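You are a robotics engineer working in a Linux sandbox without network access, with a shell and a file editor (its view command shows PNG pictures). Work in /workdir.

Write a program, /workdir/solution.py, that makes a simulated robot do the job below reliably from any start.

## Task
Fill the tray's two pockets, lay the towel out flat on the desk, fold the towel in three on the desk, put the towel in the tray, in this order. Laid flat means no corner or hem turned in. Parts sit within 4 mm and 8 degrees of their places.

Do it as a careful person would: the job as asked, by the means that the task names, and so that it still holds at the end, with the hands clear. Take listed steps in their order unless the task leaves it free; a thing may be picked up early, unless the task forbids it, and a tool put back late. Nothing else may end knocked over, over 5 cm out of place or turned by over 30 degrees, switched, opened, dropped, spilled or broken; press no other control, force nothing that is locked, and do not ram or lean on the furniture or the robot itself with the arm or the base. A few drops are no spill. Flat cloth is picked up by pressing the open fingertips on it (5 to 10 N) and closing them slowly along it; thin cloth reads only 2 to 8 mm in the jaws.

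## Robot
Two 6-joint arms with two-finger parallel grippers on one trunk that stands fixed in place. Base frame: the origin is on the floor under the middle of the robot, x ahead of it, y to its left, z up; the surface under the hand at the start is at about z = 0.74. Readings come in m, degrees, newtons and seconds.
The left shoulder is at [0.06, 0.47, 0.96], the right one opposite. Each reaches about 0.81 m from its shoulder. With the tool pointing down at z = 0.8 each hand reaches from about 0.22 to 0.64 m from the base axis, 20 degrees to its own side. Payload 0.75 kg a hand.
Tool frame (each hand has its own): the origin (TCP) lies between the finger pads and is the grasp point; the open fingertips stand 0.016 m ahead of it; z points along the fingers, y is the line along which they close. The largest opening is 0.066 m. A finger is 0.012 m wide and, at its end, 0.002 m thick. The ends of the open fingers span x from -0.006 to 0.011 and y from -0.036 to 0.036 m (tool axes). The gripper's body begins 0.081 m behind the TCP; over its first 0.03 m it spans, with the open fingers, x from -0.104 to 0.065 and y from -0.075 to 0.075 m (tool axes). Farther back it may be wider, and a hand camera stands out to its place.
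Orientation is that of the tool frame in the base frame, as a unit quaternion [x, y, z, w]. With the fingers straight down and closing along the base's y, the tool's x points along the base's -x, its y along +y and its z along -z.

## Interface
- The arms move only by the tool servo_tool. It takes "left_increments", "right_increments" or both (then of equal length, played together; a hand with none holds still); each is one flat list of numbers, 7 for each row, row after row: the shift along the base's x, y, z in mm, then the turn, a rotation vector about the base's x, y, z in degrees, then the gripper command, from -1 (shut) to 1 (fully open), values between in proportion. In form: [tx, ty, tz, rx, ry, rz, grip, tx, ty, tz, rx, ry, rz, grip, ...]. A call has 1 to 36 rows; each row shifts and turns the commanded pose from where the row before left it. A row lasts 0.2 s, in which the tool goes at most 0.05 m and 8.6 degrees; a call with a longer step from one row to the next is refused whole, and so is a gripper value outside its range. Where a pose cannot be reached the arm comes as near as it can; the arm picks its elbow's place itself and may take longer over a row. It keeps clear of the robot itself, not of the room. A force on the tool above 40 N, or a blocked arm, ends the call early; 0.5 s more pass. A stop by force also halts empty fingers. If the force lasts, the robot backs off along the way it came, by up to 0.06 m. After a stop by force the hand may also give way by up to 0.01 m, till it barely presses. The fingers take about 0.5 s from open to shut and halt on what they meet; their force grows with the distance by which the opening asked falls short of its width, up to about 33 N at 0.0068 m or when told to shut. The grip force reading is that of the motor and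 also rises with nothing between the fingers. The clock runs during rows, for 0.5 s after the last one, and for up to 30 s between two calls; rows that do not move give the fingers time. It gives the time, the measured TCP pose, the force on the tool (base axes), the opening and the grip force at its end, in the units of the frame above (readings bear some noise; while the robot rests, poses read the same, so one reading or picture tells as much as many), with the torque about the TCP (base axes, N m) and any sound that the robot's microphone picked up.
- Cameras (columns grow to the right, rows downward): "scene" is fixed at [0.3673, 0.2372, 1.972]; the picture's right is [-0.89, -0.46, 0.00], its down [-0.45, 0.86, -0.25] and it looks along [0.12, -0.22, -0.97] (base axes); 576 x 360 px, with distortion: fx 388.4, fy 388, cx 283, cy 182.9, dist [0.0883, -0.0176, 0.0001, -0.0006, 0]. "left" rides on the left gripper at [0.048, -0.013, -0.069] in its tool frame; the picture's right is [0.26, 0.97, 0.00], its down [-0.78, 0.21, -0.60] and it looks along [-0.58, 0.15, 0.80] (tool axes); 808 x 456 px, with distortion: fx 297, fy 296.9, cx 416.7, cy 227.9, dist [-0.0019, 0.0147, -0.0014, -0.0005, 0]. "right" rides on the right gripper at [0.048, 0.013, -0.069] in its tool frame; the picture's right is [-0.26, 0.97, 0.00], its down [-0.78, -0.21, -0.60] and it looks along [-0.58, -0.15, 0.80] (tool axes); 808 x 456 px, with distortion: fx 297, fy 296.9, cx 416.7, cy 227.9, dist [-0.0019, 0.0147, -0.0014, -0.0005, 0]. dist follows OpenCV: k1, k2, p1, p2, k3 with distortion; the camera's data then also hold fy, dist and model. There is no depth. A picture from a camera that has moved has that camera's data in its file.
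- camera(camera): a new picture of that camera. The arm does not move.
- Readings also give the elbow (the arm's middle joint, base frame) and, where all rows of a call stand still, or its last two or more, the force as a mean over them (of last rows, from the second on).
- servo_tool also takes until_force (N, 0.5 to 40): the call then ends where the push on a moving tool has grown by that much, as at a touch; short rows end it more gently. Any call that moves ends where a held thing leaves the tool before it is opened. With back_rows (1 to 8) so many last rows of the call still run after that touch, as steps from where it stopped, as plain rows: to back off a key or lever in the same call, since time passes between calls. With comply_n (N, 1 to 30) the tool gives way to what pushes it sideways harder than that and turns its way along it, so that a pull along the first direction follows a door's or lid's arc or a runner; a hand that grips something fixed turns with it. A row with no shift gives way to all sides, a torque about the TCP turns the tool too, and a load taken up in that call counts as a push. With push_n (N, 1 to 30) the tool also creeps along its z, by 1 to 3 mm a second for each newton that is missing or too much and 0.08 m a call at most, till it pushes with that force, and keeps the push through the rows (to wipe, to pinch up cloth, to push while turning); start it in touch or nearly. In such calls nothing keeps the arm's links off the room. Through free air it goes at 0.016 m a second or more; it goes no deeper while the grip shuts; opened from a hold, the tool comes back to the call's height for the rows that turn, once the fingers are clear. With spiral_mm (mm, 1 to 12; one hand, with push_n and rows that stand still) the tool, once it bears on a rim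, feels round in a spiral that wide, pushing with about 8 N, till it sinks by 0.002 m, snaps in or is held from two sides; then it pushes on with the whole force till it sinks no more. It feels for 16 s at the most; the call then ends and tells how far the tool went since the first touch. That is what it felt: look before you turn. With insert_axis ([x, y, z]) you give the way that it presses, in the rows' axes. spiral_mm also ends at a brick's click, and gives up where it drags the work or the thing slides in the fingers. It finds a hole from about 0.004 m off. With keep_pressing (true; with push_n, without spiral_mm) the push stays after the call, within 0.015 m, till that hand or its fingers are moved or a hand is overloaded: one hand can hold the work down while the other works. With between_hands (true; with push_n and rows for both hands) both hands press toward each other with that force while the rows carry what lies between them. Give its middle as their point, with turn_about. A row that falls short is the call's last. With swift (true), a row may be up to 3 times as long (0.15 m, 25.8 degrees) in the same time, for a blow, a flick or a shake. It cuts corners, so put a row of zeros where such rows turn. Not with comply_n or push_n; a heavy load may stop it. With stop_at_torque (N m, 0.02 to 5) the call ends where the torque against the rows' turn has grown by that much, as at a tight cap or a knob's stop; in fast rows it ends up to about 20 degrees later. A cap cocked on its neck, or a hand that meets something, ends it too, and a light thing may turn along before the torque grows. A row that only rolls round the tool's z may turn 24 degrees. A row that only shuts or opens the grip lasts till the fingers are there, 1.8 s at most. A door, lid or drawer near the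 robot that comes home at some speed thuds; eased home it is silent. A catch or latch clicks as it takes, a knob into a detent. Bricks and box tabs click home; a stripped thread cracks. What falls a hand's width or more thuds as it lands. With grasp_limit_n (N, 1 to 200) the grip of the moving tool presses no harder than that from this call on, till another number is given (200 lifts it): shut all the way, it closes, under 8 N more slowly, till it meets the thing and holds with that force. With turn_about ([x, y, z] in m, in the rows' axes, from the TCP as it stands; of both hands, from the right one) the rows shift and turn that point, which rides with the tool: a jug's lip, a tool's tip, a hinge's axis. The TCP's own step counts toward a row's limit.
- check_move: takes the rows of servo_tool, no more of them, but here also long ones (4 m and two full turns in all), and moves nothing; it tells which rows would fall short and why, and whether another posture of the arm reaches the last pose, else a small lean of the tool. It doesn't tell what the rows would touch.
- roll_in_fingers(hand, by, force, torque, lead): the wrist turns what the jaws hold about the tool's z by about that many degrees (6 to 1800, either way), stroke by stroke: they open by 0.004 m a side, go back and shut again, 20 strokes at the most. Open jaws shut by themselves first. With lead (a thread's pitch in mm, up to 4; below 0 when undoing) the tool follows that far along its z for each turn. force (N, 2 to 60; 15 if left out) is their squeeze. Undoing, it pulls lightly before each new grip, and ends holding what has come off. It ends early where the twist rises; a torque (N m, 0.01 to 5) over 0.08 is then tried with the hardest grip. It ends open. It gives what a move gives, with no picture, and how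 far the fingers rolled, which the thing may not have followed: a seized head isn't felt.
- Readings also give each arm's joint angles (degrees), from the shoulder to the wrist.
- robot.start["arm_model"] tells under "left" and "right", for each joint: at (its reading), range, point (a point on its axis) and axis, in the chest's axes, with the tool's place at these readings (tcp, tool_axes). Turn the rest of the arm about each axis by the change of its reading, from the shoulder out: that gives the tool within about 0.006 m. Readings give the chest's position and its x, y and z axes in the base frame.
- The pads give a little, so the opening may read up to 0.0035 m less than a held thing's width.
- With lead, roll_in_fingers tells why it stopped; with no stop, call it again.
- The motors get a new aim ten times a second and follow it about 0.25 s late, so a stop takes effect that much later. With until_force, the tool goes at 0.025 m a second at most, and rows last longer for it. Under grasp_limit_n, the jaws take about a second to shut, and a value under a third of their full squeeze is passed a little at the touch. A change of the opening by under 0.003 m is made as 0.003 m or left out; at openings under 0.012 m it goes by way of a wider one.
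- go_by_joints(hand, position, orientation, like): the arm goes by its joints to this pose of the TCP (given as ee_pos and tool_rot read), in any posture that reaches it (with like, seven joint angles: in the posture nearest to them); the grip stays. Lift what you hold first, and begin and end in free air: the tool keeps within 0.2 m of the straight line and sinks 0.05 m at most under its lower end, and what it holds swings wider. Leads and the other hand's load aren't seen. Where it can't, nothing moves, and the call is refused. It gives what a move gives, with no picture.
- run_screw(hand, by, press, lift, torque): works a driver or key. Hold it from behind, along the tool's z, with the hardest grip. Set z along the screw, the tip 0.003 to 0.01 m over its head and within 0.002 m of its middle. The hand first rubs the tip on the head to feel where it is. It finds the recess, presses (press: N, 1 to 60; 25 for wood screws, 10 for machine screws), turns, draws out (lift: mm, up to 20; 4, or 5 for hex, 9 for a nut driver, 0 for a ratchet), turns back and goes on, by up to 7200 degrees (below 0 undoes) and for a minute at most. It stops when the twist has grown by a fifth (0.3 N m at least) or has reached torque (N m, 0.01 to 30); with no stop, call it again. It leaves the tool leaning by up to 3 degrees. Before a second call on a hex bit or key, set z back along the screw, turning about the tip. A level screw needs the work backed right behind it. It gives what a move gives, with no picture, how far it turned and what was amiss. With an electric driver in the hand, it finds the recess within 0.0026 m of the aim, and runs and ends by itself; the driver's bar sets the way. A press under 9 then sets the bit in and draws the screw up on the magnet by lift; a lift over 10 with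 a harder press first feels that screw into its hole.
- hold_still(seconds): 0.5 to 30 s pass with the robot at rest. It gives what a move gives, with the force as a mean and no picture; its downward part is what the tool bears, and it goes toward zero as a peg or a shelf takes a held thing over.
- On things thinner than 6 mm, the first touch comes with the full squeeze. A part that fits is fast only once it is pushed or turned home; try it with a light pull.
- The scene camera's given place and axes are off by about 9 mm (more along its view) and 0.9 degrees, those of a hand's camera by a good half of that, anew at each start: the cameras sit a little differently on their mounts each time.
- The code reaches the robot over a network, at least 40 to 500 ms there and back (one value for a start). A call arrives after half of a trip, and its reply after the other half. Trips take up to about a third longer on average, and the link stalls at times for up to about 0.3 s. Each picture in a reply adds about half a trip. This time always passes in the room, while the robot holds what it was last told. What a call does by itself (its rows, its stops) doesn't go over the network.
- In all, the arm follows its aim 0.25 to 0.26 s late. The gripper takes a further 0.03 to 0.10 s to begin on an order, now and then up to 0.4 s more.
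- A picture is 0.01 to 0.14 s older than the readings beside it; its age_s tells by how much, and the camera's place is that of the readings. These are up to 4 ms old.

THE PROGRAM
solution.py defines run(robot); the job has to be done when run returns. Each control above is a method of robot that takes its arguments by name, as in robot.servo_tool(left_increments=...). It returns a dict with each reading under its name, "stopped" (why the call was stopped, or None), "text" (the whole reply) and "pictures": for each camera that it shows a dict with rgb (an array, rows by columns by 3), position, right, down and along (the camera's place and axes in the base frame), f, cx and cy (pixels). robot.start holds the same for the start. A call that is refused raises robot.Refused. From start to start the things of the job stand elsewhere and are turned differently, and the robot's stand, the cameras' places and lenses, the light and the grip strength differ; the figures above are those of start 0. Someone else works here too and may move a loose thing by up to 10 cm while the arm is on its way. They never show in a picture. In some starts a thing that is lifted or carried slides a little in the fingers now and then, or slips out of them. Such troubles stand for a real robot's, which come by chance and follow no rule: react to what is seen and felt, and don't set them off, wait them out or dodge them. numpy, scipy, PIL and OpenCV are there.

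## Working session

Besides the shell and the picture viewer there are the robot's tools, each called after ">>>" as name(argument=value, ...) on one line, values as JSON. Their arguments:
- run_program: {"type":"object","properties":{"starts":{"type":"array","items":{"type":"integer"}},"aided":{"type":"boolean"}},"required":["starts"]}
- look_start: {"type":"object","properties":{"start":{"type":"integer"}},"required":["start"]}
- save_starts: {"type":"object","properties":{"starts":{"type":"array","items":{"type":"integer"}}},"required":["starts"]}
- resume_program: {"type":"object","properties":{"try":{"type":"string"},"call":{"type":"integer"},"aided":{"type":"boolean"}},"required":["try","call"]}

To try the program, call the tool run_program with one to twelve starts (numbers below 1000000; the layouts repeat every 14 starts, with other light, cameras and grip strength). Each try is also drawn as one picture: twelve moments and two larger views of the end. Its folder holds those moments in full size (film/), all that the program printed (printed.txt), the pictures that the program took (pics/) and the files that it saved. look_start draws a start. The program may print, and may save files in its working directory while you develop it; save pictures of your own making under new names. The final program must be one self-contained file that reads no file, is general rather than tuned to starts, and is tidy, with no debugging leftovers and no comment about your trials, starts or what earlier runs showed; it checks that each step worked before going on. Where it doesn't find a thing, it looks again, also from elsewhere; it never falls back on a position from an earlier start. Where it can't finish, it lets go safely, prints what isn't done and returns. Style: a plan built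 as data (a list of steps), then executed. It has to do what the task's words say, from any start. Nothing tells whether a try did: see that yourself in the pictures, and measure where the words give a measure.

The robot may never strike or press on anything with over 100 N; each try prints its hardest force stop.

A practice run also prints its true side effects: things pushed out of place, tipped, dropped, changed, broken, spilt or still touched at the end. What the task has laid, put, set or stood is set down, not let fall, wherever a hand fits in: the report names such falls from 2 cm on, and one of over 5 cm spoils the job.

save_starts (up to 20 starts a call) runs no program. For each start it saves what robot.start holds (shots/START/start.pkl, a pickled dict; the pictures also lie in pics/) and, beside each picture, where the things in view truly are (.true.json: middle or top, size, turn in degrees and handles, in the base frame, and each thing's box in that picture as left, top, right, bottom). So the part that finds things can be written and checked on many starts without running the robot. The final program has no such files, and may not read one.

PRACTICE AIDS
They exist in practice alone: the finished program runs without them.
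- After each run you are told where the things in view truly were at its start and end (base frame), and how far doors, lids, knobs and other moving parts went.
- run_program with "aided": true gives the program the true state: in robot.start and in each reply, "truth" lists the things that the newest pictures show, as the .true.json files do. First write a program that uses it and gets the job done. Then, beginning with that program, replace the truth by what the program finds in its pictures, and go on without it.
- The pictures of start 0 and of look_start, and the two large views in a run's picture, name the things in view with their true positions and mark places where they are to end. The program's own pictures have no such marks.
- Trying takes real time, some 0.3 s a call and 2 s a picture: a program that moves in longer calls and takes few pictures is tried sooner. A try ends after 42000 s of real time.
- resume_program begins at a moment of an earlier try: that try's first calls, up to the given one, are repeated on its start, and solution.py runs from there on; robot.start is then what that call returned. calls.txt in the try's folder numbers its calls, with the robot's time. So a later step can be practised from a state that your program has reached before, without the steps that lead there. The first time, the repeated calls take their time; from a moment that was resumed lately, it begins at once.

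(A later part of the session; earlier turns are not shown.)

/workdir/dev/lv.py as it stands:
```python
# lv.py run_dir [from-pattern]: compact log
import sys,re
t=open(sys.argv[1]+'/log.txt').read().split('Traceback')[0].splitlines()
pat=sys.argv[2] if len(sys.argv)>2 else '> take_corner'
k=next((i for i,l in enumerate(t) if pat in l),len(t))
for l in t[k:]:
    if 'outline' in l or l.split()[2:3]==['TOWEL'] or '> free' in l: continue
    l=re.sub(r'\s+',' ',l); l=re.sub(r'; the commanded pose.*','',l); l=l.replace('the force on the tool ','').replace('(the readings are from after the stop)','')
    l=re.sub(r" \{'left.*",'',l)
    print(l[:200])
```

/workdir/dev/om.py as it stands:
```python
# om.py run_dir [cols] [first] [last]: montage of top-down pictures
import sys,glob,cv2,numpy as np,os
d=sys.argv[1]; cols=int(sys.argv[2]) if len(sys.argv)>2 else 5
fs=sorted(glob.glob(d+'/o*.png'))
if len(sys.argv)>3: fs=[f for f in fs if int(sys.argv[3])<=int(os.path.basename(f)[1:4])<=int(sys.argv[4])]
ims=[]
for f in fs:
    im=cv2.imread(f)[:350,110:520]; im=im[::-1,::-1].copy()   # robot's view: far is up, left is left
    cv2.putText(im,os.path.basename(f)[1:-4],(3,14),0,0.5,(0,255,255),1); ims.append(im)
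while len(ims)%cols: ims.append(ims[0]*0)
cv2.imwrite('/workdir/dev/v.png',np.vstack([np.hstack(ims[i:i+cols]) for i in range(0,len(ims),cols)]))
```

View /workdir/dev/v.png

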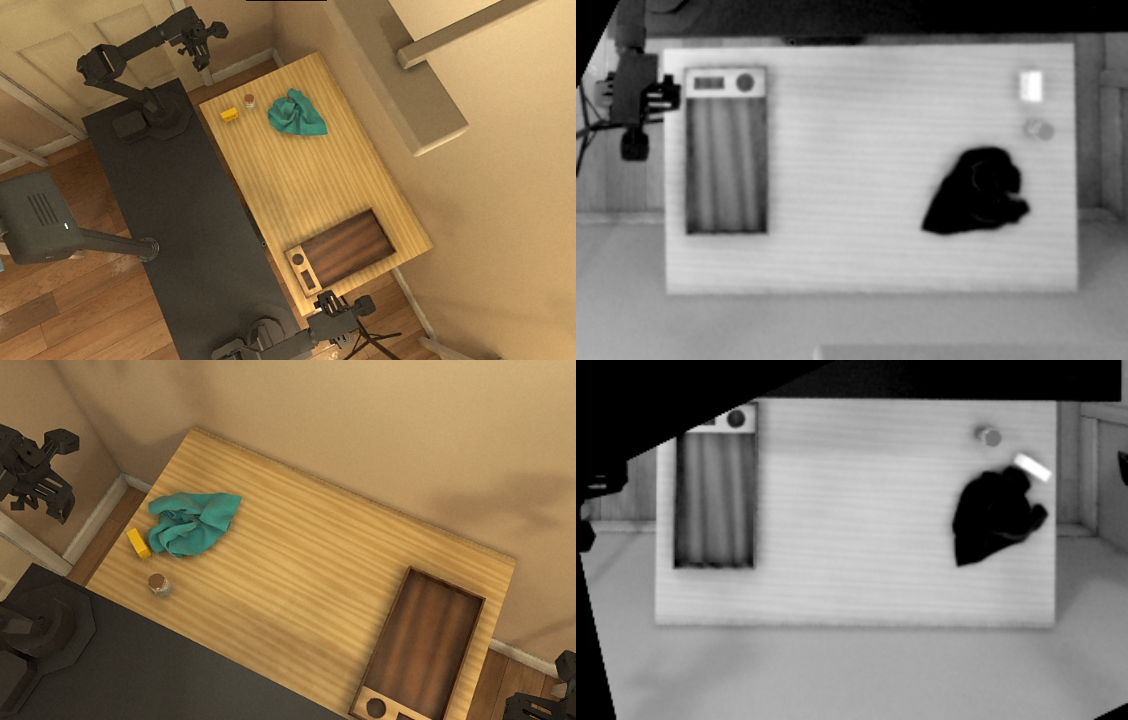

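```bash
cd /workdir; for s in 47 48; do echo == $s; head -1 runs/015_start$s/log.txt; python3 dev/lv.py runs/015_start$s | grep -v "^ *\[" | cut -c1-175; done; python3 dev/om.py runs/015_start47 6; cp dev/v.png dev/v2.png; python3 dev/om.py runs/015_start48 6
```

```text
== 47
   0.0 #0 STOW {'roll': 12, 'depth': 0.04, 'turn': 90, 'far': 0.18, 'near': -0.07}
 139.3 #93 > take_corner 
 151.9 #101 pressed left [ 0.669 0.256 0.753 -13.638 17.492 -4.244] deeper 4.0 miss [-1.7 2.1 6.7] F [-9.1, 3.8, 7.2]
 155.6 #102 shut True left w 4.6 span 0.475
 155.6 #102 > take_tail 
 161.4 #104 SHORT as far as the arm can: row 8 (row 8: the arm is stretched; short by 0.012 m and 1.0 degrees) | right_ee_pos: [0.2709, -0.5054, 1.0919] | right_tool_rot: [-0.
 174.8 #112 pressed right [ 0.313 0.04 0.753 79.144 0. 0. ] deeper 3.5 miss [ 0.9 -0.5 6.9] F [-1.5, -2.6, 9.5]
 178.9 #113 shut True right w 8.0 span 0.329
 178.9 #113 > take_neighbour 
 197.2 #124 pressed right [ 0.403 0.074 0.753 20.707 20.579 7.779] deeper 4.0 miss [0.8 0.6 6.5] F [-5.1, -8.8, 7.3]
 207.3 #125 shut True right w 4.5 span 0.179
 207.3 #125 > spread 
 211.6 #126 SHORT row 18 (row 18: joint 3 at its end (1 is at the shoulder); short by 0.022 m and 5.0 degrees) | right_ee_pos: [0.3969, -0.0925, 1.2124] | right_tool_rot: [0.6
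 211.6 #126 > lay_away 0.194
 216.9 #128 > flatten 
 218.9 #132 Could not lay the towel flat: the towel does not lie flat.
 221.6 #134 > take_corner 
 222.8 #138 > haul 
 236.5 #146 pressed left [ 0.438 0.098 0.752 -44.537 0. 0. ] deeper 23.1 miss [0.3 2.1 6.7] F [-5.6, 6.4, 11.3]
 239.8 #147 shut True left w 8.3 span 0.681
 239.8 #147 > lay_aside left
 242.1 #148 SHORT as far as the arm can: row 8 (row 8: the arm is stretched; short by 0.008 m and 1.0 degrees) | right_ee_pos: [0.2688, -0.5036, 1.0913] | right_tool_rot: [-0.
 252.5 #151 STOPPED stopped in row 14 (left hand): passed its limit at 58 N 
 252.5 #151 Could not take a corner of the towel: stopped in row 14 (left hand): passed its limit at 58 N 
 255.2 #153 > take_corner 
 263.8 #160 STOPPED stopped in row 9 (left hand): the arm was blocked
 264.8 #161 SHORT row 2 (row 2: joint 2, 3 at its end (1 is at the shoulder); short by 0.042 m and 1.0 degrees) | right_ee_pos: [0.4657, -0.1929, 1.0491] | right_tool_rot: [0.
 264.8 #164 > haul 
 270.1 #166 SHORT n: row 2 (row 2: joint 3 at its end (1 is at the shoulder); short by 0.008 m and 4.0 degrees) | right_ee_pos: [0.2717, -0.5013, 1.0873] | right_tool_rot: [-0
 270.8 #167 SHORT n: row 1 (row 1: joint 3 at its end (1 is at the shoulder); short by 0.012 m and 6.0 degrees) | right_ee_pos: [0.2716, -0.5014, 1.0872] | right_tool_rot: [-0
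 271.8 #168 SHORT n: row 2 (row 2: joint 3 at its end (1 is at the shoulder); short by 0.004 m and 0.0 degrees) | right_ee_pos: [0.2715, -0.5014, 1.0872] | right_tool_rot: [-0
 275.6 #172 pressed left [ 0.53 0.133 0.884 -84.16 3.884 -4.602] deeper -108.2 miss [ 3. -1. 13.1] F [8.3, -6.0, 4.7]
 278.6 #173 SHORT s far as the arm can: row 11 (row 11: the arm is stretched; short by 0.011 m and 0.0 degrees) | right_ee_pos: [0.2711, -0.5015, 1.0872] | right_tool_rot: [-0
 282.0 #175 shut False left w 29.4 span 0.680
 293.4 #183 pressed left [ 0.55 0.084 0.753 -87.856 0.674 -17.987] deeper 4.0 miss [-3.2 2.5 10.9] F [-9.7, 7.0, 9.9]
 296.6 #184 shut True left w 6.1 span 0.322
 296.6 #184 > take_tail 
 302.4 #186 SHORT as far as the arm can: row 8 (row 8: the arm is stretched; short by 0.03 m and 4.0 degrees) | right_ee_pos: [0.2709, -0.5039, 1.0921] | right_tool_rot: [-0.0
 315.0 #194 pressed right [ 0.433 -0.025 0.752 59.591 0. 0. ] deeper 4.0 miss [ 0.4 -0.4 5.2] F [-8.6, -11.5, 9.9]
 319.6 #195 shut True right w 4.2 span 0.320
 319.6 #195 > take_neighbour 
 337.9 #206 pressed right [ 0.388 0.059 0.753 19.685 13.182 4.716] deeper 4.0 miss [ 1.2 -0.3 6. ] F [-6.7, -10.9, 8.2]
 346.5 #207 shut True right w 8.2 span 0.196
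 346.5 #207 > spread 
 350.6 #208 SHORT s far as the arm can: row 18 (row 18: the arm is stretched; short by 0.019 m and 4.0 degrees) | right_ee_pos: [0.3994, -0.1055, 1.2157] | right_tool_rot: [-0
 350.6 #208 > lay_away 0.211
 356.1 #210 > flatten 
 364.1 #218 pressed left [ 0.317 0.127 0.757 -90. 5. -12. ] deeper 0.0 miss [0.1 4.6 2.6] F [-3.7, 7.3, 14.2]
 364.1 #218 pressed right [ 0.323 -0.11 0.757 94.231 4.101 12.336] deeper 0.0 miss [-2.4 -3.3 2.2] F [-4.9, -8.3, 13.2]
 367.1 #219 shut True left w 5.8 right w 4.0 span 0.239
 372.4 #220 > lay_toward 0.237 0.280
 381.3 #226 > fold_near_third 
 387.6 #230 pressed left [ 0.285 0.111 0.757 -86.661 5.691 -11.688] deeper 0.0 miss [-1.1 3.9 2.8] F [-5.2, 9.2, 18.5]
 387.6 #230 pressed right [ 0.281 -0.115 0.757 89.268 5.153 11.935] deeper 0.0 miss [-1.3 -4.6 2. ] F [-3.8, -6.1, 15.5]
 391.1 #231 shut True left w 4.2 right w 4.3 span 0.232
 400.5 #239 > fold_far_third 
 407.2 #244 pressed left [ 0.535 0.11 0.753 -90. -5. -12. ] deeper 4.0 miss [-7.4 3.5 6.2] F [-9.4, 6.0, 8.8]
 407.2 #244 pressed right [ 0.532 -0.125 0.753 87.192 -4.406 12.231] deeper 3.2 miss [-0.2 -0.3 5.8] F [-15.5, -9.7, 12.0]
 410.7 #245 shut True left w 5.4 right w 4.2 span 0.236
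 418.4 #251 > stow 
 427.0 #254 < refit_tray right = True tray [ 0.432 -0.32 0.084] desk [[ 0.186 -0.47 ]
 434.6 #258 pressed right [ 0.325 -0.133 0.76 -1.055 0.221 11.998] deeper 3.0 miss [-1.6 -1.7 2.1] F [-3.1, -4.5, 11.4]
 437.6 #262 stow at [ 0.325 -0.109 0.805 -1.055 0.221 11.998] w 12.3 TOWEL open 0.34 top 0.814 [[0.395, 0.112, 0.747], [0.386, -0.149, 0.79], [0.268, -0.154, 0.802], [0.258, 0
 437.6 #262 shut True right w 12.3 span 0.364
 440.1 #266 stow at [ 0.327 -0.029 1.105 -1.055 1.255 13.71 ] w 12.3 TOWEL open 0.09 top 1.121 [[0.386, -0.055, 0.837], [0.386, -0.076, 1.105], [0.274, -0.061, 1.107], [0.306,
 444.8 #270 stow at [ 0.612 -0.32 1.09 90.084 22.195 6.032] w 6.7 TOWEL open 0.09 top 1.108 [[0.644, -0.299, 0.822], [0.647, -0.288, 1.091], [0.627, -0.409, 1.103], [0.604, -0
 449.4 #274 stow at [ 0.362 -0.32 0.784 90.084 -12. -0.018] w 6.7 TOWEL open 0.28 top 0.813 [[0.582, -0.288, 0.759], [0.366, -0.28, 0.798], [0.389, -0.403, 0.808], [0.554, -0.
 458.1 #277 < refit_tray right = True tray [ 0.432 -0.32 -0.031] desk [[ 0.186 -0.47 ]
 458.1 #278 tray rim [-0.132 -0.09 ] [0.17 0.093]
 458.1 #278 < sight jar right = P([ 268.7 -271.7 774.9] tilt 1.7 yaw 90.0 sup 0.36) TRUE [ 284. -286. 778.] tilt 0 yaw 157.0 pocket off [-0. 1.] [3.2s]
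 458.1 #278 seated True
 458.1 #278 < sight soap right = P([ 268.5 -358.6 769.5] tilt 1.8 yaw 90.0 sup 0.78) TRUE [ 283. -374. 770.] tilt 0 yaw 90.0 pocket off [-1. -1.] [1.1s]
 458.1 #278 seated True
 467.0 #279 Done.
== 48
   0.0 #0 STOW {'roll': 3, 'depth': 0.04, 'turn': -90, 'far': 0.18, 'near': -0.07}
 146.9 #94 > take_corner 
 159.8 #102 pressed left [ 0.631 0.215 0.753 -57.479 7.527 -11.805] deeper 4.0 miss [ 1.3 -0.4 5.7] F [-5.6, 1.3, 7.8]
 164.3 #103 shut True left w 4.3 span 0.428
 164.3 #103 > take_tail 
 186.8 #113 pressed right [ 0.294 0.055 0.753 25.805 0. 0. ] deeper 3.3 miss [ 1.8 -0.3 7.4] F [-4.5, -11.2, 10.3]
 191.1 #114 shut True right w 6.1 span 0.337
 191.1 #114 > take_neighbour 
 210.3 #125 pressed right [ 0.399 0.075 0.753 24.959 18.132 8.439] deeper 4.0 miss [3.1 2.3 9.2] F [-1.0, -1.1, 7.5]
 219.6 #126 shut True right w 4.5 span 0.181
 219.6 #126 > spread 
 225.5 #127 > lay_away 0.196
 230.9 #129 > flatten 
 239.6 #137 pressed left [ 0.387 0.164 0.757 -103.221 2.123 -12.825] deeper 0.0 miss [-3.2 -0.9 2.4] F [-3.1, 3.4, 12.2]
 239.6 #137 pressed right [ 0.326 -0.065 0.757 79.241 7.152 10.856] deeper 0.0 miss [-1.3 -5.6 3. ] F [-7.2, -13.2, 19.2]
 242.6 #138 shut True left w 5.6 right w 4.0 span 0.234
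 247.7 #139 > lay_toward 0.232 0.280
 263.8 #149 pressed left [ 0.271 0.114 0.757 -88.008 5.414 -11.819] deeper 0.0 miss [-0.6 1.8 3. ] F [-4.3, 9.0, 17.9]
 263.8 #149 pressed right [ 0.278 -0.113 0.757 87.692 5.479 11.789] deeper 0.0 miss [-2.2 -2. 2.8] F [-2.8, -8.2, 18.3]
 266.8 #150 shut True left w 5.3 right w 5.1 span 0.229
 272.3 #151 > lay_toward 0.227 0.280
 281.4 #157 Could not lay the towel flat: the towel offers no hold where one is needed.
 284.6 #159 > take_corner 
 292.5 #166 pressed left [ 0.27 0.116 0.756 -43.242 0. 0. ] deeper 0.0 miss [-0.9 1.3 2.3] F [-2.2, 2.3, 11.0]
 296.8 #167 shut True left w 4.6 span 0.447
 296.8 #167 > take_tail 
 319.6 #177 pressed right [ 0.427 -0.046 0.754 48.543 0. 0. ] deeper 1.6 miss [-0.9 -0.7 8.6] F [-3.4, -4.1, 12.3]
 323.8 #178 shut True right w 5.7 span 0.343
 323.8 #178 > take_neighbour 
 342.6 #189 pressed right [ 0.376 0.076 0.753 17.247 19.101 5.93 ] deeper 4.0 miss [2.9 1. 9.3] F [-4.7, -8.7, 8.7]
 347.3 #190 shut True right w 7.3 span 0.201
 347.3 #190 > spread 
 353.1 #191 > lay_away 0.215
 358.4 #193 > flatten 
 367.0 #201 pressed left [ 0.315 0.112 0.757 -92.911 4.384 -12.238] deeper 0.0 miss [-3.7 1.3 2.6] F [-7.4, 8.2, 13.9]
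 367.0 #201 pressed right [ 0.315 -0.126 0.757 92.215 4.532 12.184] deeper 0.0 miss [-3.3 -4.5 2.9] F [-4.3, -7.4, 16.7]
 370.5 #202 shut True left w 2.9 right w 5.3 span 0.237
 375.8 #203 > lay_toward 0.235 0.280
 391.8 #213 pressed left [ 0.272 0.112 0.757 -85.288 5.969 -11.549] deeper 0.0 miss [-3.6 2.8 2.7] F [-4.5, 7.5, 12.9]
 391.8 #213 pressed right [ 0.274 -0.112 0.757 87.197 5.581 11.741] deeper 0.0 miss [-2.6 -5.1 2.8] F [-4.7, -10.9, 16.4]
 394.9 #214 shut True left w 4.5 right w 4.0 span 0.231
 399.3 #215 > lay_away 0.229
 406.6 #221 > fold_near_third 
 413.5 #225 pressed left [ 0.286 0.11 0.757 -90. 5. -12. ] deeper 0.0 miss [-2.7 6.5 2.4] F [-4.9, 9.9, 18.1]
 413.5 #225 pressed right [ 0.298 -0.126 0.757 94.622 4.017 12.364] deeper 0.0 miss [-3.6 -4.5 2.5] F [-5.3, -9.7, 21.5]
 416.6 #226 shut True left w 4.0 right w 3.9 span 0.236
 426.2 #234 > fold_far_third 
 434.9 #240 pressed left [ 0.537 0.113 0.754 -89.879 -4.975 -12.01 ] deeper 3.0 miss [-2.1 -1.2 4.8] F [-16.1, 10.2, 12.3]
 434.9 #240 pressed right [ 0.538 -0.12 0.753 90. -5. 12. ] deeper 4.0 miss [-0.5 -2.2 6.9] F [-2.7, -2.9, 9.6]
 438.4 #241 shut True left w 4.0 right w 3.6 span 0.241
 446.2 #247 > stow 
 455.3 #250 < refit_tray right = True tray [ 0.454 -0.337 -0.013] desk [[ 0.21 -0.486]
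 464.5 #255 pressed right [ 0.347 -0.126 0.758 -0.202 0.011 3. ] deeper 5.2 miss [ 0.3 -1. 3.4] F [-1.0, -2.2, 10.7]
 467.5 #259 stow at [ 0.347 -0.102 0.803 -0.202 0.011 3. ] w 11.1 TOWEL open 0.3 top 0.81 [[0.372, -0.12, 0.8], [0.386, 0.118, 0.756], [0.27, 0.123, 0.771], [0.282, -0.136, 0.
 467.5 #259 shut True right w 11.1 span 0.351
 470.4 #263 stow at [ 0.347 -0.022 1.103 -0.202 7.025 13.945] w 10.8 TOWEL open 0.09 top 1.117 [[0.387, -0.033, 1.107], [0.367, 0.001, 0.846], [0.242, 0.031, 0.872], [0.287, -
 475.6 #267 stow at [ 0.634 -0.337 1.09 -90.013 27.283 6.298] w 9.9 TOWEL open 0.09 top 1.101 [[0.605, -0.38, 1.07], [0.642, -0.341, 0.831], [0.654, -0.211, 0.87], [0.583, -0.
 480.9 #271 stow at [ 0.384 -0.337 0.784 -90.013 -12. 0.003] w 8.5 TOWEL open 0.32 top 0.819 [[0.342, -0.38, 0.786], [0.594, -0.351, 0.759], [0.579, -0.236, 0.783], [0.34, -0.
 485.7 #274 < refit_tray right = True tray [ 0.454 -0.337 -0.07 ] desk [[ 0.21 -0.486]
 485.7 #275 tray rim [-0.146 -0.087] [0.158 0.097]
 485.7 #275 < sight jar right = P([ 291. -289.8 775.7] tilt 3.0 yaw 90.0 sup 0.32) TRUE [ 285. -288. 778.] tilt 0 yaw 158.0 pocket off [ 1. -1.] [3.6s]
 485.7 #275 seated True
 485.7 #275 < sight soap right = P([ 292.1 -376. 773.9] tilt 2.5 yaw 89.9 sup 0.77) TRUE [ 284. -374. 770.] tilt 0 yaw -90.0 pocket off [-0. -1.] [0.6s]
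 485.7 #275 seated True
 494.7 #276 Done.
```

View /workdir/dev/v2.png

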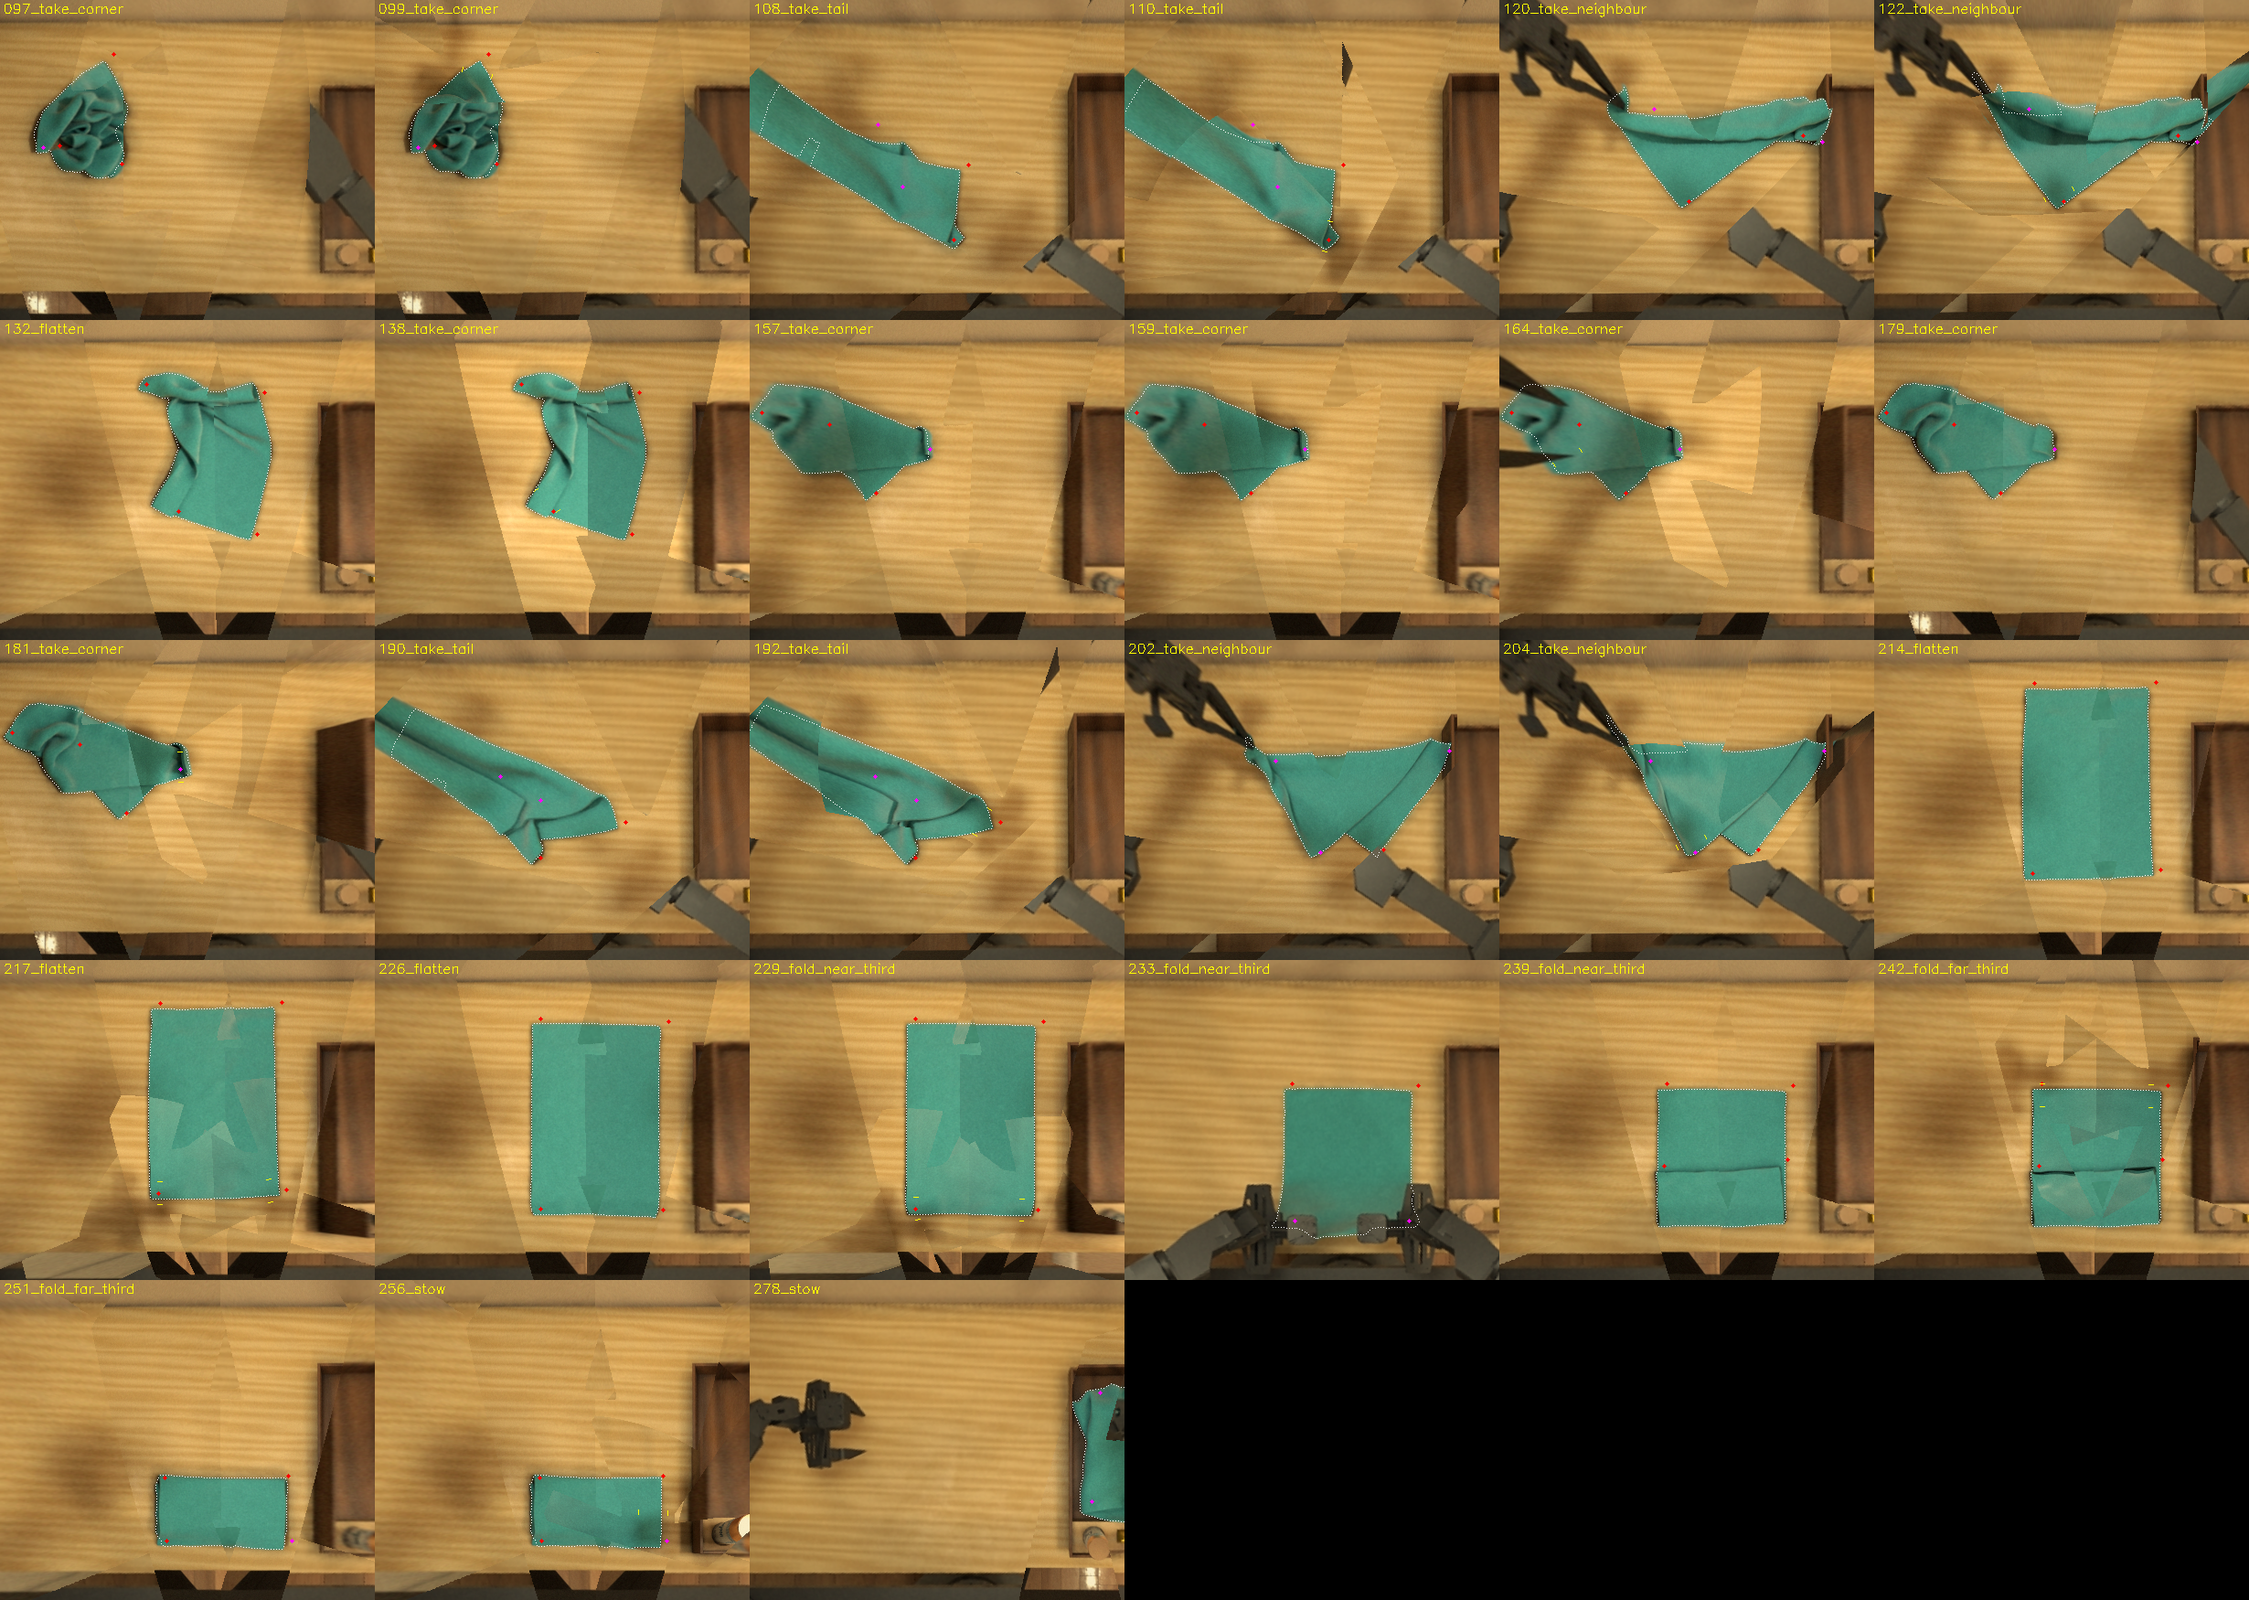

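View /workdir/dev/v.png

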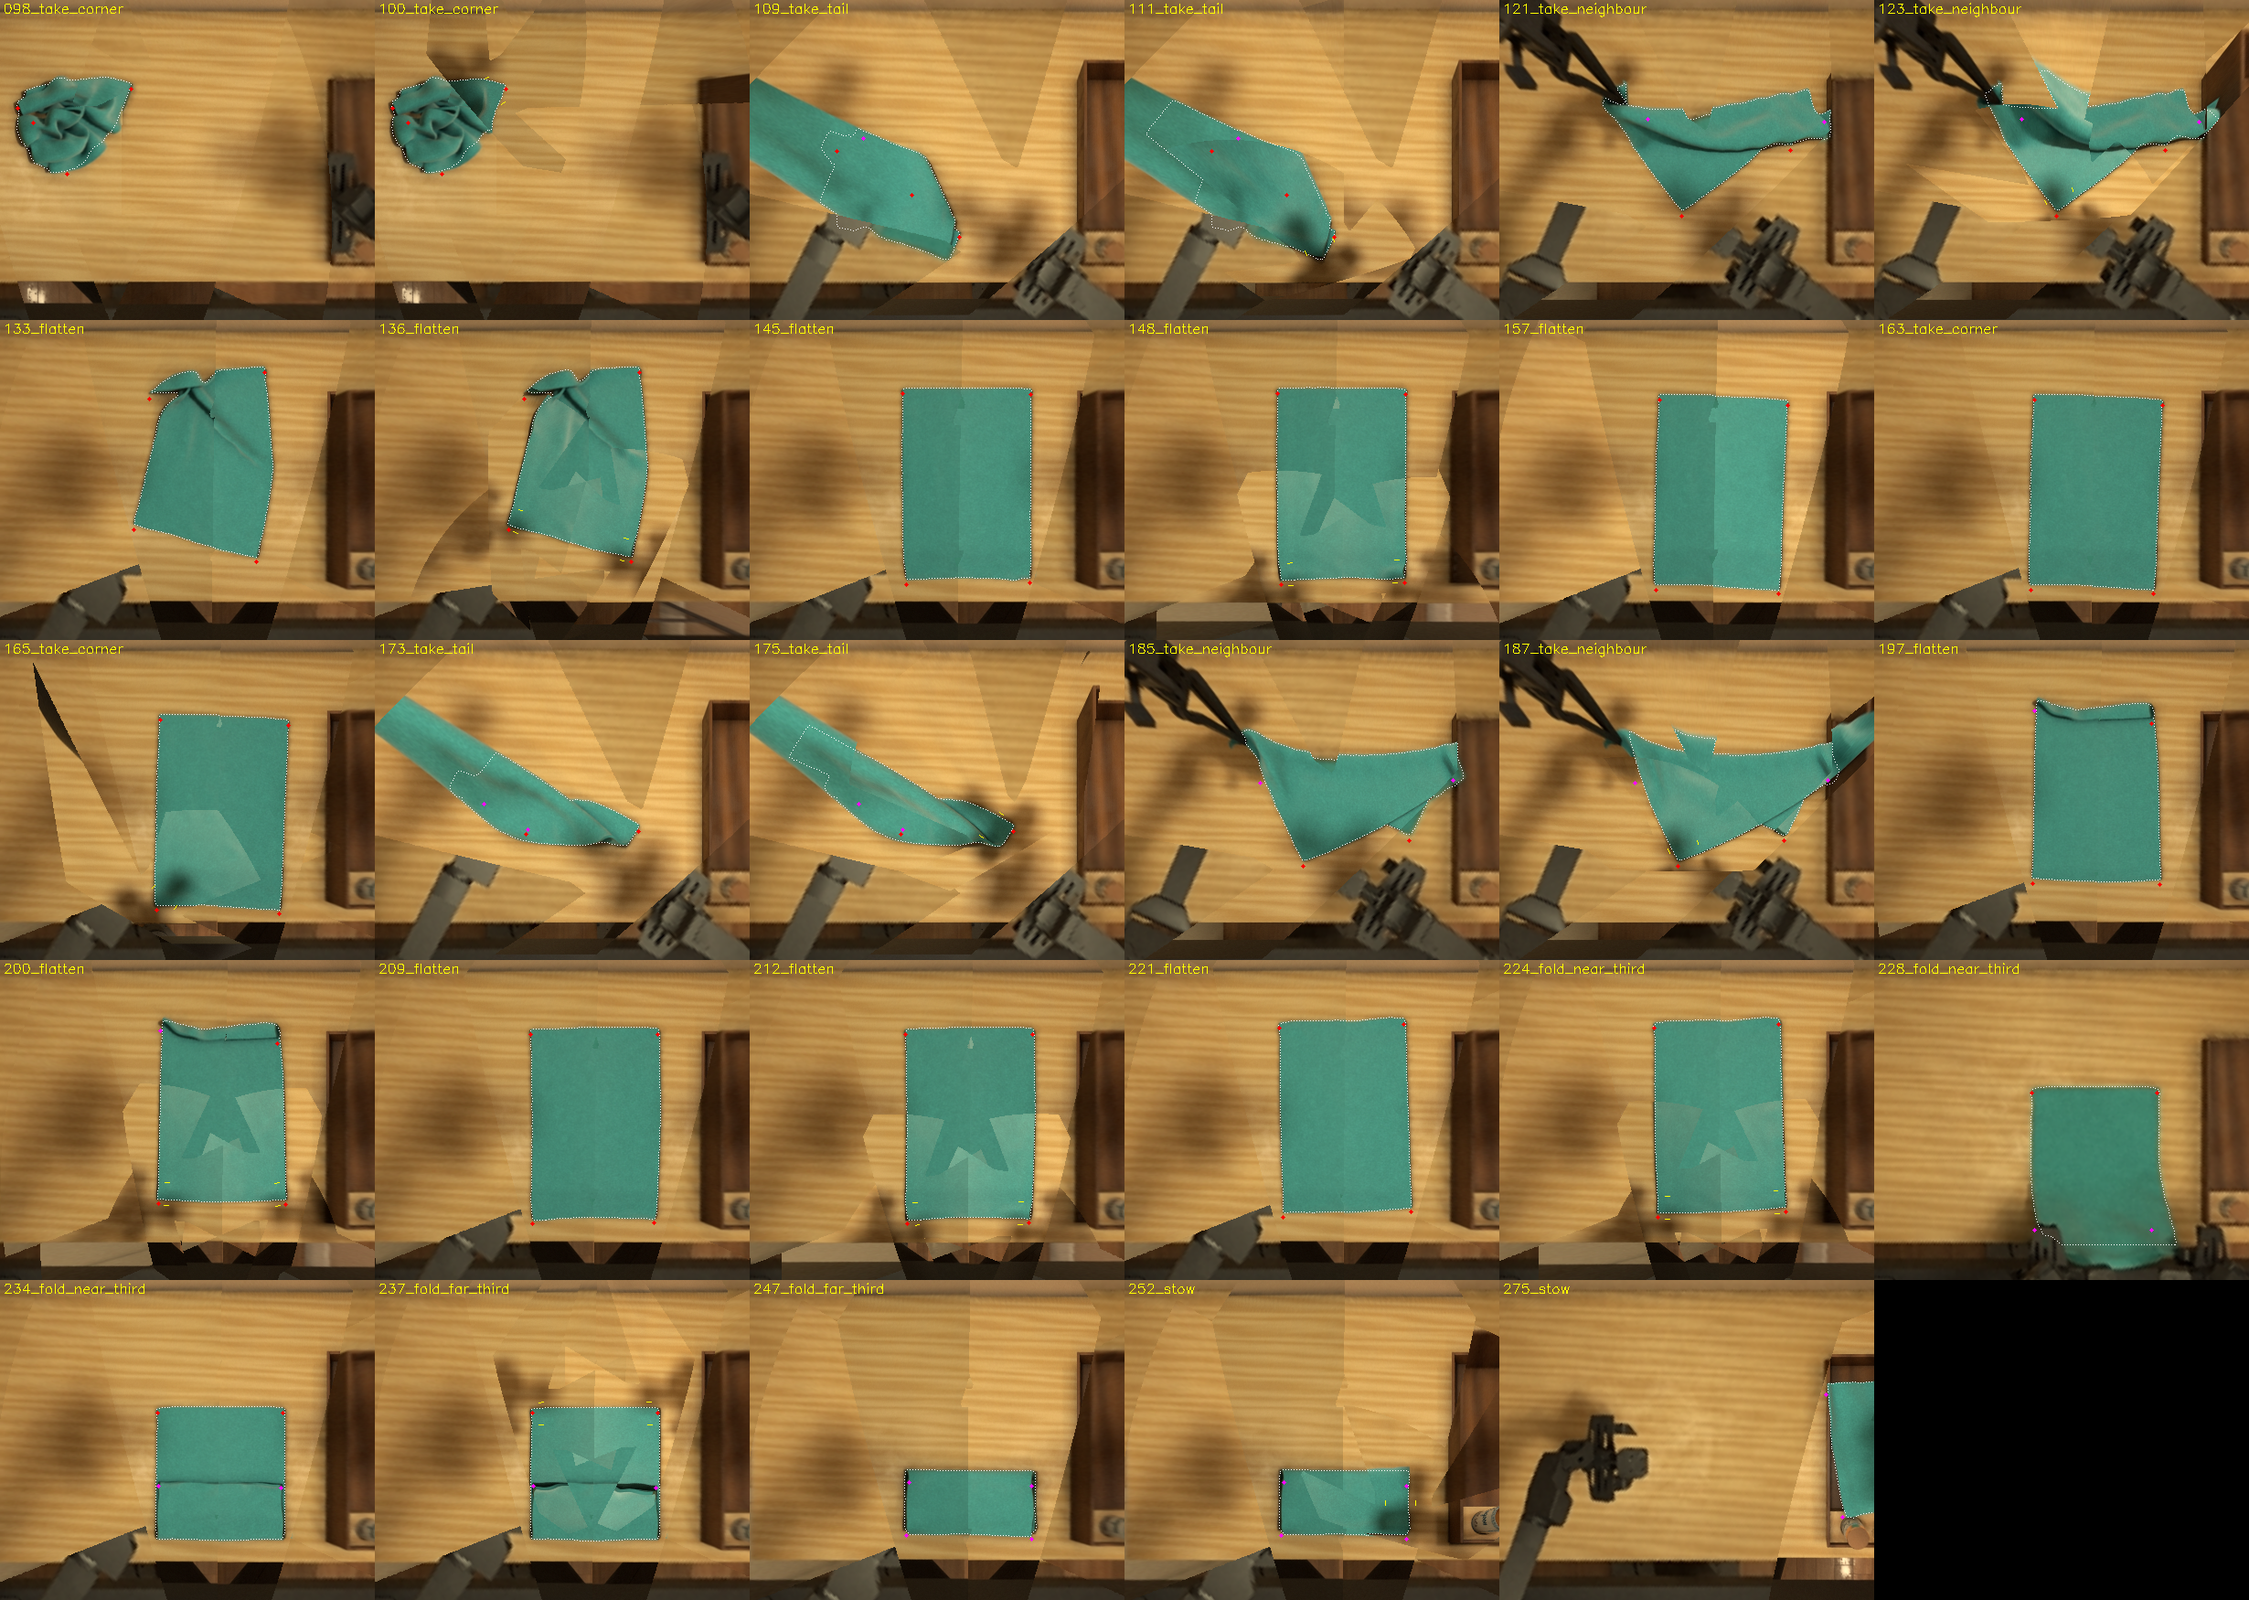

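```bash
cd /workdir; ls runs/015_start47/pics | grep png | tail -20 | tr '\n' ' '; ls runs/015_start47/film | tr '\n' ' '; cat > dev/sm.py <<'EOF'
# sm.py cols scale files...: plain montage
import sys,cv2,numpy as np
cols=int(sys.argv[1]); sc=float(sys.argv[2]); ims=[]
for f in sys.argv[3:]:
    im=cv2.imread(f); im=cv2.resize(im,(int(808*sc),int(456*sc)),interpolation=cv2.INTER_AREA)
    cv2.putText(im,f.split('start')[-1][:-4].replace('/pics/',' '),(3,14),0,0.5,(0,255,255),1); ims.append(im)
while len(ims)%cols: ims.append(ims[0]*0)
cv2.imwrite('/workdir/dev/v.png',np.vstack([np.hstack(ims[i:i+cols]) for i in range(0,len(ims),cols)]))
EOF
python3 dev/sm.py 3 0.85 $(ls runs/015_start47/pics/*.png | tail -14 | grep -v scene) $(ls runs/015_start48/pics/*.png | tail -14| grep -v scene)
```

```text
275_right.png 282_left.png 283_right.png 284_scene.png 287_right.png 289_right.png 293_left.png 294_right.png 295_scene.png 297_left.png 298_right.png 299_scene.png 301_left.png 302_right.png 303_scene.png 305_left.png 306_right.png 307_scene.png 310_right.png 311_scene.png 00_0s.png 01_34s.png 02_75s.png 03_112s.png 04_152s.png 05_207s.png 06_236s.png 07_302s.png 08_379s.png 09_419s.png 10_445s.png 11_467s.png 
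```

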